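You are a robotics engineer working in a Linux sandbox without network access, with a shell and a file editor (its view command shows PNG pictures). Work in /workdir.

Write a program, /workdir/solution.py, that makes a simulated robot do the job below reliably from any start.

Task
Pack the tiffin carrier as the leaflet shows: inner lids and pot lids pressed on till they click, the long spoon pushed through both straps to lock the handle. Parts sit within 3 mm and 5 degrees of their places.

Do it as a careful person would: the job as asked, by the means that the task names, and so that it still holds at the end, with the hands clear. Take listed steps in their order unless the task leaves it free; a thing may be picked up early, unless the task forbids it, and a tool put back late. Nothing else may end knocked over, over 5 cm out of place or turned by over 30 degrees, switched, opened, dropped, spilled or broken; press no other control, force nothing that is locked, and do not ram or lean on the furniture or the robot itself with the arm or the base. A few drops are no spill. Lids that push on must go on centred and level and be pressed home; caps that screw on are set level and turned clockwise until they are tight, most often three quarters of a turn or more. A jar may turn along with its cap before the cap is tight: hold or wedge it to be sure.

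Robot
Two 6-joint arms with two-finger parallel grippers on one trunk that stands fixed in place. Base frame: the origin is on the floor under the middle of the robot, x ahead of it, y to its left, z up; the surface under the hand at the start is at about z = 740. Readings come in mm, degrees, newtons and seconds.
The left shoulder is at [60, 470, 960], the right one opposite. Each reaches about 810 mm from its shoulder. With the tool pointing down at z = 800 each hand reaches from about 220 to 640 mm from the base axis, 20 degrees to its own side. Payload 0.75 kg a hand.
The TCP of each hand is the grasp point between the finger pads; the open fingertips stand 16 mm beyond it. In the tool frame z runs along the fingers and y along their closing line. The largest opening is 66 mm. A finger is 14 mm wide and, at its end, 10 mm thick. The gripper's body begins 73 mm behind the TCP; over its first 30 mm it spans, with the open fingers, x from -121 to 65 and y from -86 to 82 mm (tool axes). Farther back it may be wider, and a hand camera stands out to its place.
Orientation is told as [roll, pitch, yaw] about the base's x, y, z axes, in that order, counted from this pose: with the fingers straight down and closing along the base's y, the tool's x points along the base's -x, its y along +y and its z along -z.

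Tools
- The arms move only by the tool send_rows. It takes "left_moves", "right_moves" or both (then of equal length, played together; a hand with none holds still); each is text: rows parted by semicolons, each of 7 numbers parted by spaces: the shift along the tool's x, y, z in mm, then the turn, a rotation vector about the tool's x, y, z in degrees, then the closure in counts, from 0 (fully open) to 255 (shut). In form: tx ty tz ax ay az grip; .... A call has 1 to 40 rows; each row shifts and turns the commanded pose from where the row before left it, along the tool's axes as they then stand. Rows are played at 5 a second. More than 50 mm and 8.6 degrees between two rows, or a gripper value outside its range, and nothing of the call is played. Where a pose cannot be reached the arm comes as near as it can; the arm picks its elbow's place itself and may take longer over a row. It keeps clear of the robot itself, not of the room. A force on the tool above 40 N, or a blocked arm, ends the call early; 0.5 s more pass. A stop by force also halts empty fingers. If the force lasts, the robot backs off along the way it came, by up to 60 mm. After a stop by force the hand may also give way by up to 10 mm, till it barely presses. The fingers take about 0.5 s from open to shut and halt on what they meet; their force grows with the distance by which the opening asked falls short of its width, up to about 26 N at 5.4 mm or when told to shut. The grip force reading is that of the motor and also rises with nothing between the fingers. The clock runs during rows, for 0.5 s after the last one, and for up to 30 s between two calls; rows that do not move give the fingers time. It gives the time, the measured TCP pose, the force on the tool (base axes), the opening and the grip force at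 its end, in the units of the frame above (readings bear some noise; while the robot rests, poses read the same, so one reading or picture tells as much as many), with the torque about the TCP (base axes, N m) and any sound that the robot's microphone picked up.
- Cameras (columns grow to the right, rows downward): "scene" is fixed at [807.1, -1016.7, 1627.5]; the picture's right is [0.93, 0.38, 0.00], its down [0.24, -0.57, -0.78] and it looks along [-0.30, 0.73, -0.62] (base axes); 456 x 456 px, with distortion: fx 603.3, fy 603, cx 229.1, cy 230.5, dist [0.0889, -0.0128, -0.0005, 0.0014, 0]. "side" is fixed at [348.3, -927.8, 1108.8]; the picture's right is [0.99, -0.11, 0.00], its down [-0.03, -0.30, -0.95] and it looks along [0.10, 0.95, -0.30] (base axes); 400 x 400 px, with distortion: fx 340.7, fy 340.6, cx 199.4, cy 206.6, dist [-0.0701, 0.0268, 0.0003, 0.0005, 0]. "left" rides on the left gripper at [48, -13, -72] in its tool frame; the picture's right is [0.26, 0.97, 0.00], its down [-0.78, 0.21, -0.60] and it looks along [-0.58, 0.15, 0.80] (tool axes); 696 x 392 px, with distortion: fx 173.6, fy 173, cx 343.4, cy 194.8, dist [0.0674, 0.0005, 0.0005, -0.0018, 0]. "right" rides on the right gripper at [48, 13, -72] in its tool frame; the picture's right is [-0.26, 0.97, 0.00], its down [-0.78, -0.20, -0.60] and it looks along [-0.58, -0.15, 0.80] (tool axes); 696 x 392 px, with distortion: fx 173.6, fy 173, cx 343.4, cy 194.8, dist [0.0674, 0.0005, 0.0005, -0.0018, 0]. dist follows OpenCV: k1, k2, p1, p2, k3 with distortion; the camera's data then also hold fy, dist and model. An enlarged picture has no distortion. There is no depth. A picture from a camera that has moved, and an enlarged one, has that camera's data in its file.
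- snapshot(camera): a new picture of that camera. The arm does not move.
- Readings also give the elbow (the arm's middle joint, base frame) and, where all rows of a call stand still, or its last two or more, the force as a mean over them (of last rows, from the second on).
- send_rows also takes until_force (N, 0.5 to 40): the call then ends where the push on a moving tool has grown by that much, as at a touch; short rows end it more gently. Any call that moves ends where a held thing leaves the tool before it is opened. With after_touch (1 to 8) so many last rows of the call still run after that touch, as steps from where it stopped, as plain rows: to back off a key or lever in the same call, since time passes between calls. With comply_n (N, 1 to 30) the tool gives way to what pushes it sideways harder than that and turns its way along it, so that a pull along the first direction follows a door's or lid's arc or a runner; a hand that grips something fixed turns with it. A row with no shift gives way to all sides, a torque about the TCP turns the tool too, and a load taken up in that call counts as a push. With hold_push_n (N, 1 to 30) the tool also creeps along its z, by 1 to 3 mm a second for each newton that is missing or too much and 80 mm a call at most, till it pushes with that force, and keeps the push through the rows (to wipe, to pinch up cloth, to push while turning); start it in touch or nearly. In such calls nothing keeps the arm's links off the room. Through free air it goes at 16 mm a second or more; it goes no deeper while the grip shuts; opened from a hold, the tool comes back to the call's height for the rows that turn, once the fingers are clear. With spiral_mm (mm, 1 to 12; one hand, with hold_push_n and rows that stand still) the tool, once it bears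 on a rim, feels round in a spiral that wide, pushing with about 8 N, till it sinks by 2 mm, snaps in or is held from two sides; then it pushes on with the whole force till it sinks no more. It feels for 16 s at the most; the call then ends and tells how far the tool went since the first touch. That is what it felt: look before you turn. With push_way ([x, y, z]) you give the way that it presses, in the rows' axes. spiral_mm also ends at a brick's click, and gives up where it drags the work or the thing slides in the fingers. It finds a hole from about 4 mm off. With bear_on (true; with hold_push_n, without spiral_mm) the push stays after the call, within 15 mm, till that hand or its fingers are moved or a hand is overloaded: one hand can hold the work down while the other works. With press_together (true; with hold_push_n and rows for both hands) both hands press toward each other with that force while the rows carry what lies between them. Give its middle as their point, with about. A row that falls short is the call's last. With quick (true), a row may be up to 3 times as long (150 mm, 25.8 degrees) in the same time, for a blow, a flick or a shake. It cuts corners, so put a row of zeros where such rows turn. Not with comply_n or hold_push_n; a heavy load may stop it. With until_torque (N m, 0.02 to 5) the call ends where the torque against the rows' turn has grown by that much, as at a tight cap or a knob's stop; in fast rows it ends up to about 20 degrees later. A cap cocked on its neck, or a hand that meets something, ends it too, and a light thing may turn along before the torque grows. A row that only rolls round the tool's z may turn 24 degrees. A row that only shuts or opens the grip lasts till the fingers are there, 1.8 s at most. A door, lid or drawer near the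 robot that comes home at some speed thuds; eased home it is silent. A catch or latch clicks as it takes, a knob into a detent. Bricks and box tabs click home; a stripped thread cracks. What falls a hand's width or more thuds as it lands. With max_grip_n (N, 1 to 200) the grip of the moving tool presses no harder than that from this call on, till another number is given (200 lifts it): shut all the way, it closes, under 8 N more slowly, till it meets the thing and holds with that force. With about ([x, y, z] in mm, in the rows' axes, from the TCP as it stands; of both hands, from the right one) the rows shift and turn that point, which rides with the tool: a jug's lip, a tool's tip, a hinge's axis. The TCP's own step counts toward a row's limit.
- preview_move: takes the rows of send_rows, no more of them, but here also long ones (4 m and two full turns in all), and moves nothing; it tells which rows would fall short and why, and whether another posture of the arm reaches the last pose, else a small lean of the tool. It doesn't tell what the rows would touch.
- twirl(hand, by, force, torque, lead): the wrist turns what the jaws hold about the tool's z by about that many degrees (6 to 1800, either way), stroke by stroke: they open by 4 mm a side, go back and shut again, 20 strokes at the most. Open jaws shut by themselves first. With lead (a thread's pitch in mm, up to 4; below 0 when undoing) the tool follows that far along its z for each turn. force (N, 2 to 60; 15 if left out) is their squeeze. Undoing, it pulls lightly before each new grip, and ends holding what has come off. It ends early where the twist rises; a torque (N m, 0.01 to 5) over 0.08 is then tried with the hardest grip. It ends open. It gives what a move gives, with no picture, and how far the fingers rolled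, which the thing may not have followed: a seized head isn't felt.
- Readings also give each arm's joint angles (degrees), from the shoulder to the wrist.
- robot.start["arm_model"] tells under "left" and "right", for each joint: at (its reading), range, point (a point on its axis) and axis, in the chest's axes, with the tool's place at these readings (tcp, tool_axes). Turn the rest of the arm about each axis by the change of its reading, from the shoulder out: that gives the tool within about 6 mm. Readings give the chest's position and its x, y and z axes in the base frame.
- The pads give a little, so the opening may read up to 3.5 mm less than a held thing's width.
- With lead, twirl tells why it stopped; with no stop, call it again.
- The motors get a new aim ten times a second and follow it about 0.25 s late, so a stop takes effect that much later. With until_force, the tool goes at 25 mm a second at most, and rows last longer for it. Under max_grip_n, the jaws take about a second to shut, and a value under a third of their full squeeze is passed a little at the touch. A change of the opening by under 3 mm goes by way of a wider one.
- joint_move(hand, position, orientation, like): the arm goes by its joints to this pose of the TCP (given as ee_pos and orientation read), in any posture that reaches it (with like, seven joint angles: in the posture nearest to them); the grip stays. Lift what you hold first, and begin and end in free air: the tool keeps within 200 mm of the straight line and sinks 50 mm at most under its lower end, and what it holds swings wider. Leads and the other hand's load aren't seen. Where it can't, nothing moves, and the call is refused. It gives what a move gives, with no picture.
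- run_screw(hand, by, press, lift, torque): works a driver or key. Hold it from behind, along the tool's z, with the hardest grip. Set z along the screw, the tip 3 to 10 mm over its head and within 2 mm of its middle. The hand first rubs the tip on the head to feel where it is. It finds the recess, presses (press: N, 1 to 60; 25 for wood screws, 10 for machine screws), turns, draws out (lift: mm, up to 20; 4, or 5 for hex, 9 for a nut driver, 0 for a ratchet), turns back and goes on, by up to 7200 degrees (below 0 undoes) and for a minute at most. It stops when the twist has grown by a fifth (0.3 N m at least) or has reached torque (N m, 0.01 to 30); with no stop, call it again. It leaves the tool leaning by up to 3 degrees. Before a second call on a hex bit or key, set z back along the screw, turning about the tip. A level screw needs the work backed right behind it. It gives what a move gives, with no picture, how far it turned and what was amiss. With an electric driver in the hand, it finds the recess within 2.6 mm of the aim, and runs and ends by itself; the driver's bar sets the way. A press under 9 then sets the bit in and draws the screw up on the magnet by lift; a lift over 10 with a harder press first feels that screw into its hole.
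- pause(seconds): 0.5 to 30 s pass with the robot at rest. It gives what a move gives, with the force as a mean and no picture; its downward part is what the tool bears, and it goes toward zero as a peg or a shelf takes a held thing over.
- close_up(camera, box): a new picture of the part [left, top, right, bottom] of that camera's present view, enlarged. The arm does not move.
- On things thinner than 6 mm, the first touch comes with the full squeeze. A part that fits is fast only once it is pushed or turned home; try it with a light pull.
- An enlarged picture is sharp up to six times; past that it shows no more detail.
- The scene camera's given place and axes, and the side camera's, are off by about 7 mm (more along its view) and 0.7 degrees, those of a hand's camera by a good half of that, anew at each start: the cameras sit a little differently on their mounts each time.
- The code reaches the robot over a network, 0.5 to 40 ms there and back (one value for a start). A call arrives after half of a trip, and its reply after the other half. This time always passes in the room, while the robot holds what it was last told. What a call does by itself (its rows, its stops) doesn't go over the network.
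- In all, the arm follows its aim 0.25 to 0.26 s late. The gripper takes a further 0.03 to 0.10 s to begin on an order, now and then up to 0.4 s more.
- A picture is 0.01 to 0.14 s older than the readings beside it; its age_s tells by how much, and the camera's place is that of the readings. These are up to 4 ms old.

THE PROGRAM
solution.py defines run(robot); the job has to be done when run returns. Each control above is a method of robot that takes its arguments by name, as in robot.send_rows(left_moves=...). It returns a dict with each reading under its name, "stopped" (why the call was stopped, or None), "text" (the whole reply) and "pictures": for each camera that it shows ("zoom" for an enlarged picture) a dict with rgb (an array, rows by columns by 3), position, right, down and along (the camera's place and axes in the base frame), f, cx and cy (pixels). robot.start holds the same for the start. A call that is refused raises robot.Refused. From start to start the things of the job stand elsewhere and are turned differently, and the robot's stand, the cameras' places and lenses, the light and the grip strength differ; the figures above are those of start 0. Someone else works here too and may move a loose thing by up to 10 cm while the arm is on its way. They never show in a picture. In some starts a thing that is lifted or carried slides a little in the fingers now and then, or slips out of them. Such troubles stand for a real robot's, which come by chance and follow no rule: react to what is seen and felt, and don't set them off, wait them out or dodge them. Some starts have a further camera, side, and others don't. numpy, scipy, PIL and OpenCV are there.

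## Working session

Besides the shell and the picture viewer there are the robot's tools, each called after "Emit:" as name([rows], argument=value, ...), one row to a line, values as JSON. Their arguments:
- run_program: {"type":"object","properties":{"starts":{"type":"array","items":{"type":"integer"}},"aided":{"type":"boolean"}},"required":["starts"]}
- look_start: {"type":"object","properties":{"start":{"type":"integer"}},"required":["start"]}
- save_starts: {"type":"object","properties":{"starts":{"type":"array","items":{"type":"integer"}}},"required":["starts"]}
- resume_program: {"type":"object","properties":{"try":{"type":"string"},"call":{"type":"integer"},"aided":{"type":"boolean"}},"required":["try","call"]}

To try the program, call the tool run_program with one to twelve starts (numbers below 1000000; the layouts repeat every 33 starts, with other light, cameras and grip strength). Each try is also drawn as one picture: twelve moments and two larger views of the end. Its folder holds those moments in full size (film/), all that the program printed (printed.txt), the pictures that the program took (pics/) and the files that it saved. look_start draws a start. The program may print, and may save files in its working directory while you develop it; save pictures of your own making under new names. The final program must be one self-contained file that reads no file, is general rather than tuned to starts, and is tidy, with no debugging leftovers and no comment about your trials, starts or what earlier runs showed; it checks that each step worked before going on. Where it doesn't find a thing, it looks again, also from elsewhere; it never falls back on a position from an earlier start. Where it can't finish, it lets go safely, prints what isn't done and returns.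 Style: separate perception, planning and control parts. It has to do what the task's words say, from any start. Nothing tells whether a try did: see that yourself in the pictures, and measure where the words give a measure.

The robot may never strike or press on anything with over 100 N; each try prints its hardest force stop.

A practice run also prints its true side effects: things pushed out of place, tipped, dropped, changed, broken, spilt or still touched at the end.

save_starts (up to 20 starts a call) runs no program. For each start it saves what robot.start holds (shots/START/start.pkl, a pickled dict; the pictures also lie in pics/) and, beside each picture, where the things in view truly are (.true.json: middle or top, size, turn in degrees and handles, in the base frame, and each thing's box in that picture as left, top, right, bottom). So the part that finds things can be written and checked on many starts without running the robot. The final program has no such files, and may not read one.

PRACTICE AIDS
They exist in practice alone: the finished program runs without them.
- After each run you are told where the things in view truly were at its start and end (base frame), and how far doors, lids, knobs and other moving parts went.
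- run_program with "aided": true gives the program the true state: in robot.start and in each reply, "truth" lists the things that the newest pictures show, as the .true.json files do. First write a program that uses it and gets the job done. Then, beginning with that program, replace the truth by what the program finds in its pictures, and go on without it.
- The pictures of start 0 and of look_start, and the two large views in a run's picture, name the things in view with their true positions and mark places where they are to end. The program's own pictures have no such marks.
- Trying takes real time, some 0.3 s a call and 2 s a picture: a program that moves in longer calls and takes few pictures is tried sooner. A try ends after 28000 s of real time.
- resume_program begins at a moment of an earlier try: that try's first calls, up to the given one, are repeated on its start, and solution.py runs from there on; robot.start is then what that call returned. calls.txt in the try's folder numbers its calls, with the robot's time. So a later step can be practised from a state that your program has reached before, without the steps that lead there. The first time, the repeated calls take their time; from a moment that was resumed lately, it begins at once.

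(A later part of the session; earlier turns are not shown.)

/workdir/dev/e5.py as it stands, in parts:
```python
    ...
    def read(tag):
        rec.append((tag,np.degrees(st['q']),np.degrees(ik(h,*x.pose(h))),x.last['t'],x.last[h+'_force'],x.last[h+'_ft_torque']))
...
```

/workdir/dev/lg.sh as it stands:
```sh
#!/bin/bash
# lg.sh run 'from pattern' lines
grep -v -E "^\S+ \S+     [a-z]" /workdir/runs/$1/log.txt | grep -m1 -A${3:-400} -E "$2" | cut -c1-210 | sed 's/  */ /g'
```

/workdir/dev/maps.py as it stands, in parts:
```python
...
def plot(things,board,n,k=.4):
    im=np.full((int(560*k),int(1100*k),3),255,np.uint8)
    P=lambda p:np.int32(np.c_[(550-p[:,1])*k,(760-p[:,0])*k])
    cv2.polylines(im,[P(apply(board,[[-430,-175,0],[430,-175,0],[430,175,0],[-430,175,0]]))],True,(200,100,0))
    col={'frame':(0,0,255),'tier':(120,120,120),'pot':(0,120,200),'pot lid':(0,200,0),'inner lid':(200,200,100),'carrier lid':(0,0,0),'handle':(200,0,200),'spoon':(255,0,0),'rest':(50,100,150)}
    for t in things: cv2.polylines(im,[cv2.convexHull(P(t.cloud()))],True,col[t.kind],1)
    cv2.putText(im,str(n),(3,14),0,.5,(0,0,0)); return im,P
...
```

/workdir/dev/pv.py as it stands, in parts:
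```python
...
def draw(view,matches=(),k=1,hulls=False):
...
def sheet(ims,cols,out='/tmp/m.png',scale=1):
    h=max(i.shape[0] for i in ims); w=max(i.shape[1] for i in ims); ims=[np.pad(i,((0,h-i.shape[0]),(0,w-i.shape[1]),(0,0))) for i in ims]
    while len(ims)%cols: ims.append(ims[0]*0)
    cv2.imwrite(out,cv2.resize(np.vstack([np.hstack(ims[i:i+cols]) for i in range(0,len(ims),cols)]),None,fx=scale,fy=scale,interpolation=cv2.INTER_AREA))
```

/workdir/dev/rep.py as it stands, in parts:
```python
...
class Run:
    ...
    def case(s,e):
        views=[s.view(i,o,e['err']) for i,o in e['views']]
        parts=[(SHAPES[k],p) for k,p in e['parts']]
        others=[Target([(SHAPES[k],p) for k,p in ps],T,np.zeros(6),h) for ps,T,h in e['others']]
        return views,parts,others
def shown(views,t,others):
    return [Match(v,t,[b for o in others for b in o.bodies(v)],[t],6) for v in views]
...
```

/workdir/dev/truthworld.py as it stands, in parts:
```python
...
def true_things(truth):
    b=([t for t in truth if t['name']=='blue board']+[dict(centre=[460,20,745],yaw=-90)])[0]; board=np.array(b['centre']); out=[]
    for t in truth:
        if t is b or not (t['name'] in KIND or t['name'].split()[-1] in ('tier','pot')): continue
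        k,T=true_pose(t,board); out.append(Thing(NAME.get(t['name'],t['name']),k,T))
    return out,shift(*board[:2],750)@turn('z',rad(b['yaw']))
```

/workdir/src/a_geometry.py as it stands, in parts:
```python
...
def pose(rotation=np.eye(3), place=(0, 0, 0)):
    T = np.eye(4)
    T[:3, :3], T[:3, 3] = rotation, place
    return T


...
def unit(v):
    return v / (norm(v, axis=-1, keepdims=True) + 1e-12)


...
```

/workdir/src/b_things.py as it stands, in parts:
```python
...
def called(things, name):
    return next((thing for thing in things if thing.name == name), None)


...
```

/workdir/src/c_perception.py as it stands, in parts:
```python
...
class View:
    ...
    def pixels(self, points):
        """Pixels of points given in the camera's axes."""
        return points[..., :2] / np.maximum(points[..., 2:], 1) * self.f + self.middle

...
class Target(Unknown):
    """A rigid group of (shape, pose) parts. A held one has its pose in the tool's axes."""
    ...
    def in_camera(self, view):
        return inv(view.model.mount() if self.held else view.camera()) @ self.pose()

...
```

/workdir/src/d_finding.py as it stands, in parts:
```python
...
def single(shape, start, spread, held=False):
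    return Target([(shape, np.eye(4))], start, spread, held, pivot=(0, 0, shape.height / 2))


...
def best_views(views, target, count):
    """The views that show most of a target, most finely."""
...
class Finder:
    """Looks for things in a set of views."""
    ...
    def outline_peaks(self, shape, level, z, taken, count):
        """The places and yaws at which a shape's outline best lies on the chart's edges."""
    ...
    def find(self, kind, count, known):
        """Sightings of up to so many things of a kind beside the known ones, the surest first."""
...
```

View /tmp/m.png

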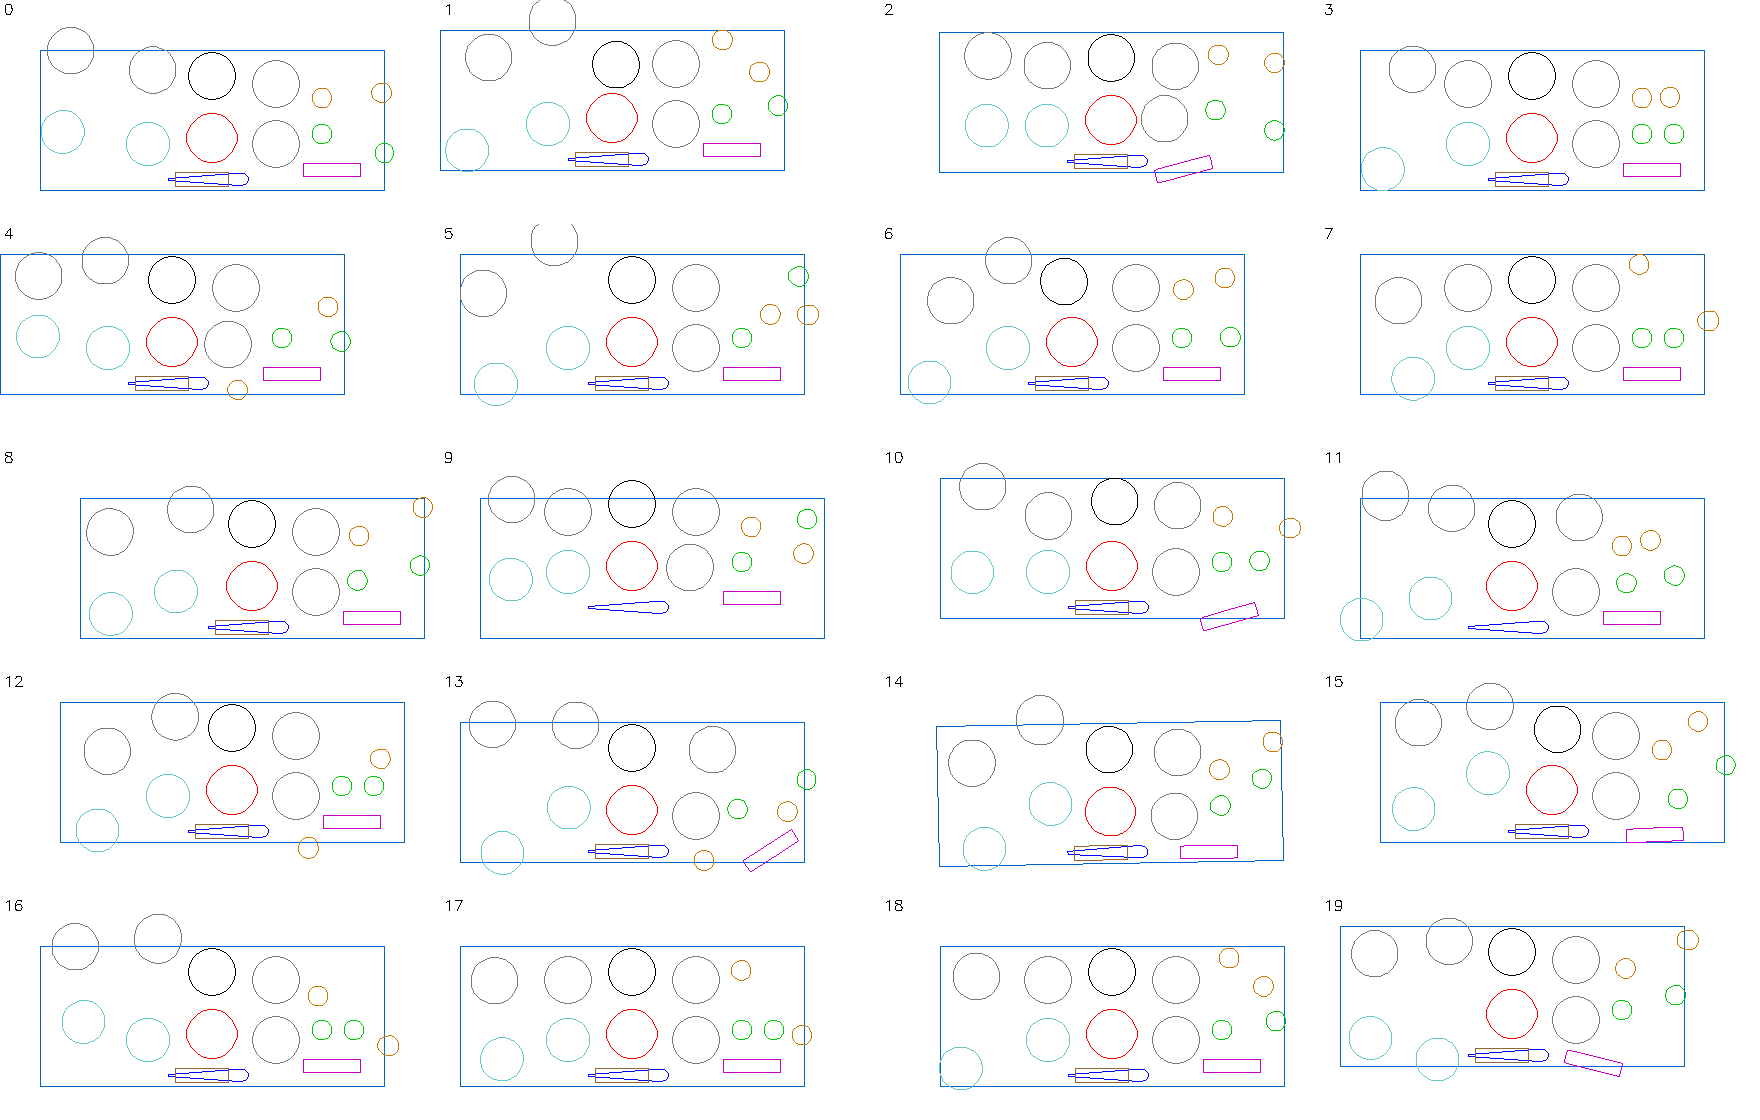

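```bash
cd /workdir; dev/lg.sh 023_start4 'pick handle' 30 | cut -c1-190; dev/lg.sh 023_start16 'pick cashew' 14 | cut -c1-420; python3 - <<'E'
exec(open('/workdir/dev/rep.py').read().split("if __name__")[0])
r=Run('023_start4')
print([(n,[i for i,_ in e['views']],e['held']) for n,e in r.fol if e['step']=='handle'][:16])
E
```

```text
[574 849] == pick handle left rating 25 tilt 42 heading -106>-107 
[586 865] glide (-0.4 -0.2 -0.2)
[587 866] grasp: seen-survey (2.7 -0.4 0.2) tool err (-0.1 0.9 0.1) width 15.0 211/79 381/74
[590 869] lifted hand(0.7 -0.5 1.5)(-0.3 -0.8 0.2) lean 0.6/0 w 15.0 69/85
[593 876] align rel (-56.7 40.0 52.5) ERR(1.3 -4.0 2.5) hand(-2.2 -0.1 0.1)(-0.3 -1.7 1.3) lean 1.4/1 fr (472.9 120.9 749.1) 0.1 -91.0 136/85 64/78
[597 882] align rel (0.0 -0.8 31.7) ERR(1.0 -5.8 2.7) hand(-1.2 0.0 -0.3)(0.4 0.1 -0.1) lean 0.6/2 fr (472.9 120.9 749.1) 0.1 -91.0 137/87 FAIL0/0
[600 884] glide (-0.5 -1.1 2.0)
[601 886] bear 0 (1.2 -1.8 10.6) F (1.5 -2.0 7.3)
[605 888] align rel (0.1 -0.1 28.0) ERR(2.1 -8.1 1.0) hand(-1.4 0.8 -1.2)(2.2 -0.8 -0.2) lean 2.7/2 fr (472.9 120.9 749.1) 0.1 -91.0 160/69 FAIL0/0
[608 891] glide (-0.6 -1.4 -0.4)
[609 893] bear 0 (1.4 -2.3 9.4) F (0.9 1.9 9.5)
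[613 895] align rel (-1.1 -1.5 31.3) ERR(2.9 -9.5 1.3) hand(-0.4 1.1 -0.6)(2.1 -0.8 0.8) lean 2.3/1 fr (472.9 120.9 749.1) 0.1 -91.0 158/71 FAIL0/0
[616 898] glide (1.3 0.3 -0.7)
[617 899] bear 0 (3.5 -1.0 9.3) F (1.1 1.1 9.9)
[621 901] align rel (-0.9 -1.5 32.6) ERR(2.1 -9.5 1.6) hand(0.6 1.4 -0.2)(2.0 -0.8 0.5) lean 1.9/1 fr (472.9 120.9 749.1) 0.1 -91.0 160/70 FAIL0/0
[624 904] glide (0.5 0.9 1.6)
[625 906] bear 0 (1.6 -1.0 9.6) F (-1.2 1.3 8.5)
[629 908] align rel (0.9 0.3 33.5) ERR(2.9 -9.7 1.5) hand(0.4 0.7 -0.1)(1.1 -0.8 0.4) lean 1.3/1 fr (472.9 120.9 749.1) 0.1 -91.0 162/78 FAIL2/50
[632 911] glide (-0.1 0.6 0.0)
[633 912] bear 0 (2.3 -0.4 9.7) F (1.3 1.0 9.6)
[637 914] align rel (0.1 0.8 32.9) ERR(2.1 -9.2 1.9) hand(0.3 0.9 -0.2)(1.3 -0.6 0.6) lean 1.5/1 fr (472.9 120.9 749.1) 0.1 -91.0 158/77 FAIL0/0
[640 917] glide (-0.2 -1.3 -0.1)
[641 919] bear 0 (1.2 -1.6 9.8) F (-0.4 0.0 10.9)
[645 921] align rel (-0.1 0.3 33.6) ERR(1.9 -9.7 1.6) hand(0.9 0.8 -0.1)(1.2 -1.0 0.7) lean 1.7/1 fr (472.9 120.9 749.1) 0.1 -91.0 162/77 FAIL0/0
[648 924] glide (0.7 -0.1 0.0)
[649 926] bear 0 (2.5 -0.9 10.1) F (-0.4 2.3 9.9)
[653 928] align rel (0.3 -0.1 32.1) ERR(2.3 -10.1 2.1) hand(0.6 0.9 -0.3)(1.4 -1.0 0.9) lean 2.0/1 fr (472.9 120.9 749.1) 0.1 -91.0 160/77 FAIL0/0
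[656 931] glide (0.6 0.3 0.2)
[657 932] bear 0 (2.7 0.0 8.6) F (0.0 0.4 6.9)
[657 932] MISHAP the handle doesn't go in 
[658 935] put down at (474.4 -87.5 747.0)
[256 372] == pick cashew pot right rating 23 tilt 2 heading -85>12 
[268 396] glide (-0.2 -0.4 -0.7)
[269 397] grasp: seen-survey (0.9 -0.5 0.6) tool err (-0.4 0.5 0.6) width 3.6 121/95 215/94
[272 400] lifted hand(5.0 -4.2 -1.6)(-2.4 -5.5 4.1) lean 20.1/22 w 3.2 48/95
[273 404] !! stopped in row 16 (right hand): the held thing left the tool; the commanded pose is now the measured one None
[273 404] MISHAP stopped in row 16 (right hand): the held thing left the tool; the commanded pose is now the measured one q (48.4 9.8 104.5 -12.5 65.4 80.9) first (8.7 9.8 119.1 -2.3 48.4 94.1) last (72.1 2
[382 625] survey missing ['pot'] board (458.3 20.4) l(-0.0 -0.3 -0.2 0.6 1.0 5.4)(-3.6 2.1 2.7) r(-0.2 -0.2 0.0 0.6 0.8 -1.3)(2.7 -4.1 -7.0)
[382 625] MISHAP the cashew pot was not found 2232/67 5367/68 4161/69
[490 860] survey missing ['pot'] board (458.3 20.4) l(-0.0 -0.3 -0.2 0.6 1.0 5.4)(-3.6 2.1 2.7) r(-0.2 -0.2 0.0 0.6 0.8 -1.3)(2.7 -4.1 -7.0)
[490 860] MISHAP the cashew pot was not found 2196/68 5362/69 4171/69
[598 1088] survey missing ['pot'] board (458.3 20.4) l(-0.0 -0.3 -0.2 0.6 1.0 5.4)(-3.6 2.1 2.7) r(-0.2 -0.2 0.0 0.6 0.8 -1.3)(2.7 -4.1 -7.0)
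[598 1088] MISHAP the cashew pot was not found 2219/68 5369/68 4197/67
[706 1307] survey missing ['pot'] board (458.3 20.4) l(-0.0 -0.3 -0.2 0.6 1.0 5.4)(-3.6 2.1 2.7) r(-0.2 -0.2 0.0 0.6 0.8 -1.3)(2.7 -4.1 -7.0)
[706 1307] MISHAP the cashew pot was not found 2216/67 5356/69 4179/69
[814 1542] survey missing ['pot'] board (458.3 20.4) l(-0.0 -0.3 -0.2 0.6 1.0 5.4)(-3.6 2.1 2.7) r(-0.2 -0.2 0.0 0.6 0.8 -1.3)(2.7 -4.1 -7.0)
[(579, [179], False), (581, [179, 180], False), (590, [181], True), (593, [182, 183], True), (593, [182, 183], False), (597, [184, 185], True), (597, [184, 185], False), (605, [186, 187], True), (605, [186, 187], False), (613, [188, 189], True), (613, [188, 189], False), (621, [190, 191], True), (621, [190, 191], False), (629, [192, 193], True), (629, [192, 193], False), (637, [194, 195], True)]
```

```bash
cd /workdir; python3 - <<'E'
exec(open('/workdir/dev/rep.py').read().split("if __name__")[0])
ims=[]
for name in ('023_start4','023_start3'):
    r=Run(name); F=[(n,e) for n,e in r.fol if e['step']=='handle']
    for k,vi in ((0,0),(1,1),(5,1)):
        n,e=F[k]; views,parts,others=r.case(e); t=Target(parts,e['out'],np.zeros(6),e['held'],e['pivot']); m=shown(views,t,others); ims.append(draw(views[vi],m))
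sheet([ims[i] for i in (0,3,1,4,2,5)],2)
E
```

```text
(no output)
```

View /tmp/m.png

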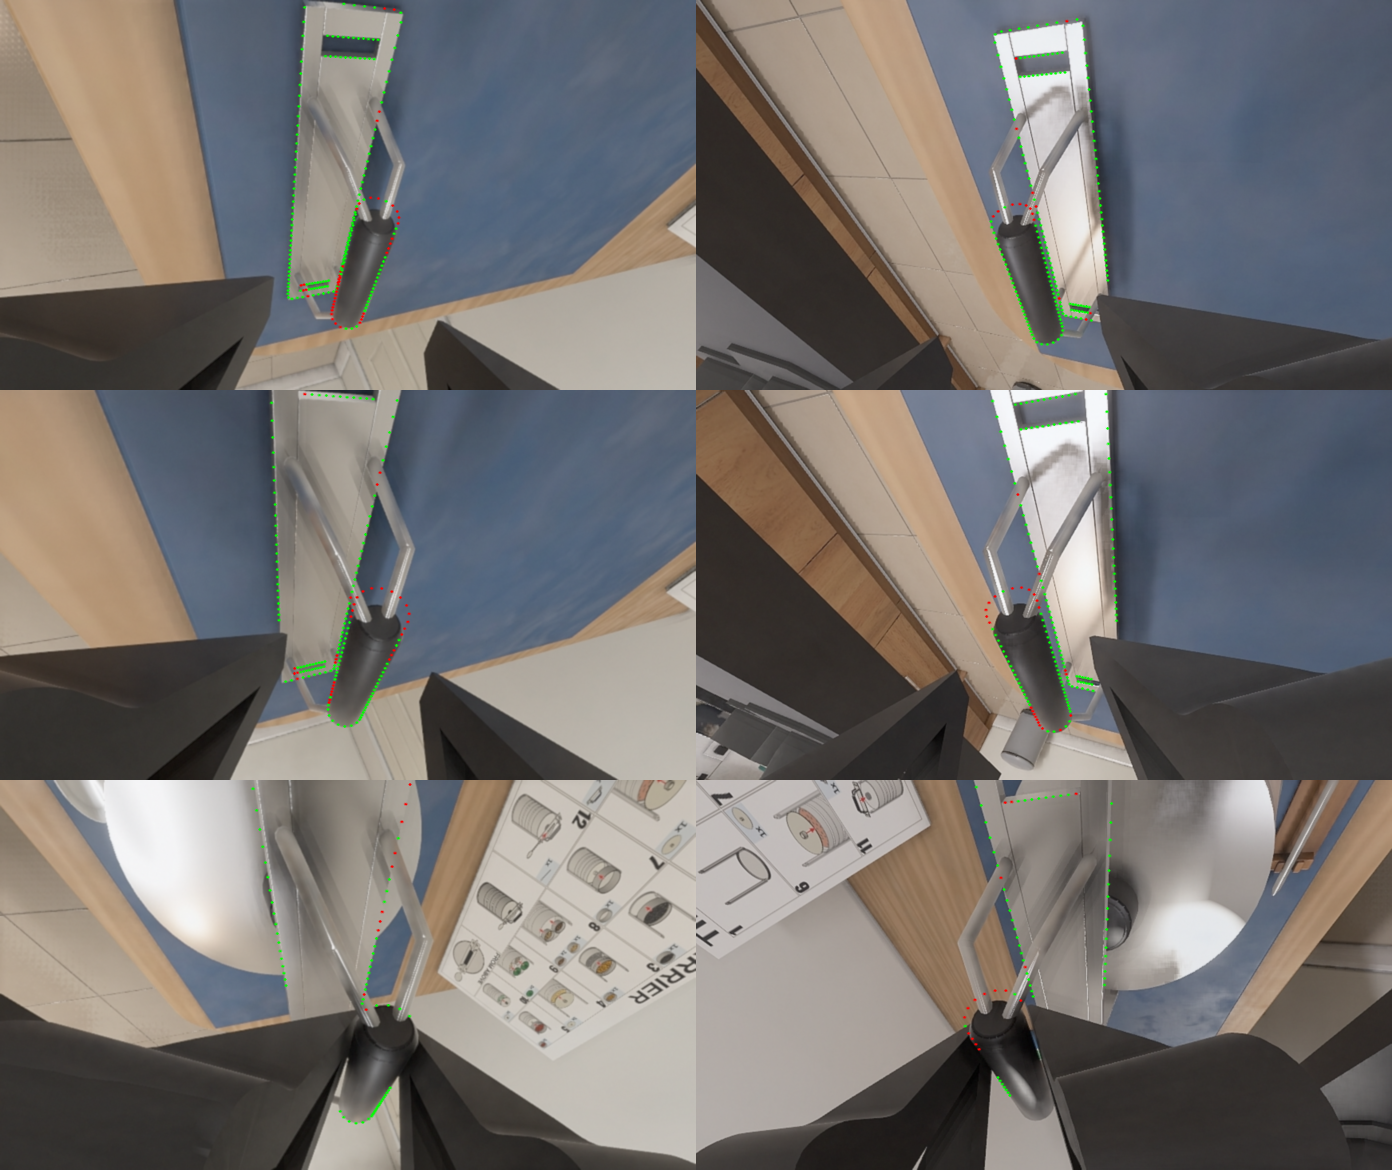

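```bash
cd /workdir; python3 - <<'E'
exec(open('/workdir/dev/rep.py').read().split("if __name__")[0])
V=[]
for name in ('023_start4','023_start3'):
    r=Run(name); F=[(n,e) for n,e in r.fol if e['step']=='handle']
    n,e=F[1]; views,parts,others=r.case(e); t=Target(parts,e['out'],np.zeros(6),e['held'],e['pivot'])
    V+=[(v,inv(t.in_camera(v))) for v in views]
    print([T[:3,3] for v,T in V[-2:]])
def tri(obs):
    A=np.zeros((3,3)); b=np.zeros(3); rays=[]
    for k,px,mir in obs:
        v,T=V[k]; d=unit(T[:3,:3]@np.r_[(np.array(px)-v.middle)/v.f,1]); o=T[:3,3].copy(); s=np.array([np.sign(o[0]),1,1])
        d=d*s; o=o*s; p=o+d*(20-o[2])/d[2]
        m=np.array([1,mir,1]); d=d*m; o=o*m
        P=np.eye(3)-np.outer(d,d); A+=P; b+=P@o; rays.append((o,P))
    x=np.linalg.solve(A,b); return x,[round(norm(P@(x-o)),1) for o,P in rays]
for s4,s3 in ((1,1),):
    print('foot',tri([(0,(373,102),1),(0,(313,105),-1),(1,(372,69),1),(1,(290,69),-1),(2,(324,118),-1),(2,(387,112),1),(3,(324,88),-1),(3,(404,82),1)]))
    print('bend',tri([(0,(402,165),1),(1,(410,154),1),(2,(301,167),-1),(2,(352,165),1),(3,(294,157),-1),(3,(360,152),1)]))
    print('top',tri([(0,(385,222),1),(0,(366,222),-1),(1,(388,228),1),(1,(365,228),-1),(2,(315,222),-1),(2,(331,221),1),(3,(311,222),-1),(3,(332,222),1)]))
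    print('end',tri([(0,(377,226),1),(0,(377,226),-1),(1,(379,235),1),(1,(379,235),-1),(2,(321,225),1),(2,(321,225),-1)]))
E
```

```text
[array([125.8,  68.7, 138.7]), array([101.2,  44.3,  98.9])]
[array([114.3, -81.1, 152.5]), array([ 93.6, -54.4, 107.7])]
foot (array([ 45.3, -13. ,   2.8]), [np.float64(1.0), np.float64(1.7), np.float64(0.5), np.float64(0.7), np.float64(0.3), np.float64(1.0), np.float64(1.1), np.float64(1.4)])
bend (array([ 42.4, -11.3,  32.2]), [np.float64(1.5), np.float64(1.4), np.float64(1.4), np.float64(1.2), np.float64(0.7), np.float64(1.2)])
top (array([28.2, -3.8, 44. ]), [np.float64(1.1), np.float64(0.4), np.float64(1.4), np.float64(0.4), np.float64(1.4), np.float64(1.7), np.float64(0.2), np.float64(0.6)])
end (array([27.7,  0. , 45.9]), [np.float64(0.5), np.float64(0.5), np.float64(1.1), np.float64(1.1), np.float64(1.6), np.float64(1.6)])
```

```bash
cd /workdir; cat > /tmp/f16.py <<'E'
exec(open('/workdir/dev/rep.py').read().split("if __name__")[0])
r=Run('023_start16'); n,e=[(n,e) for n,e in r.fol if len(e['views'])==16][0]
views,parts,others=r.case(e)
tr={}
for v in views:
    for t in v.truth or []: tr[(t['name'],tuple(t['centre']))]=t
things,board=true_things(list(tr.values())); print([(t['name'],t['centre'],t.get('tilt')) for t in tr.values() if 'pot' in t['name'] or 'handle' in t['name']])
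f=Finder(views,board); known=[t for t in things if t.kind in('frame','tier','carrier lid','inner lid','pot lid')]
ex=Finder.examine
def examine(s,kind,start,leeway,others):
    x=ex(s,kind,start,leeway,others); print('  ',start[:3,3],x.pose[:3,3],'%.2f'%x.agreement,x.colours); return x
Finder.examine=examine
print(f.outline_peaks(SHAPES['pot'],24,774,known,6))
print([s.pose[:3,3] for s in f.find('pot',2,known)])
p=called(things,'cashew pot'); t=single(p.shape,p.pose,[3,3,1,1,1,0]); vs=best_views(views,t,6); fit(vs,[t]); print(t.agreement,t.seen); m=shown(vs,t,[]); ims=[]
for v in vs:
    c=(v.pixels(t.in_camera(v)[:3,3])*4).astype(int); im=draw(v,m,4); ims.append(im[max(c[1]-150,0):c[1]+150,max(c[0]-200,0):c[0]+200])
sheet(ims,3)
E
python3 /tmp/f16.py
```

```text
[('spice powder pot', [510.0, -245.0, 762.0], 0), ('cashew pot', [380.0, -280.0, 762.0], 180), ('carrier handle', [335.0, -280.0, 777.0], 0), ('pot lid', [425.0, -335.0, 760.0], 0), ('pot lid', [425.0, -255.0, 760.0], 0)]
[(np.float32(0.7812077), array([ 510., -246.]), 0.0), (np.float32(0.5826957), array([ 376., -280.]), 0.0), (np.float32(0.3033421), array([566., 544.]), 0.0), (np.float32(0.29502493), array([318., -50.]), 0.0), (np.float32(0.29250234), array([624., 572.]), 0.0), (np.float32(0.28385413), array([ 712., -274.]), 0.0)]
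   [ 510. -246.  750.] [ 508.5 -244.9  751.3] 0.92 [array([46.7,  8.1, 27.1,  0.9], dtype=float32)]
   [ 376. -280.  750.] [ 374.5 -277.4  750. ] 0.00 [array([59.3, -1.5,  3.9,  0.2], dtype=float32)]
   [318. -50. 750.] [320.4 -50.4 750.2] 0.00 [array([85.9, -1.2,  0.3,  3.7], dtype=float32)]
   [304. -50. 750.] [300.8 -49.7 748. ] 0.00 [array([56.4, -1.3,  4.4,  1.2], dtype=float32)]
   [416. 520. 740.] [412.8 523.7 738.2] 0.28 [array([32.1, 18.7, 25.6,  2.1], dtype=float32)]
[array([ 508.5, -244.9,  751.3])]
0.7237903225806451 496
```

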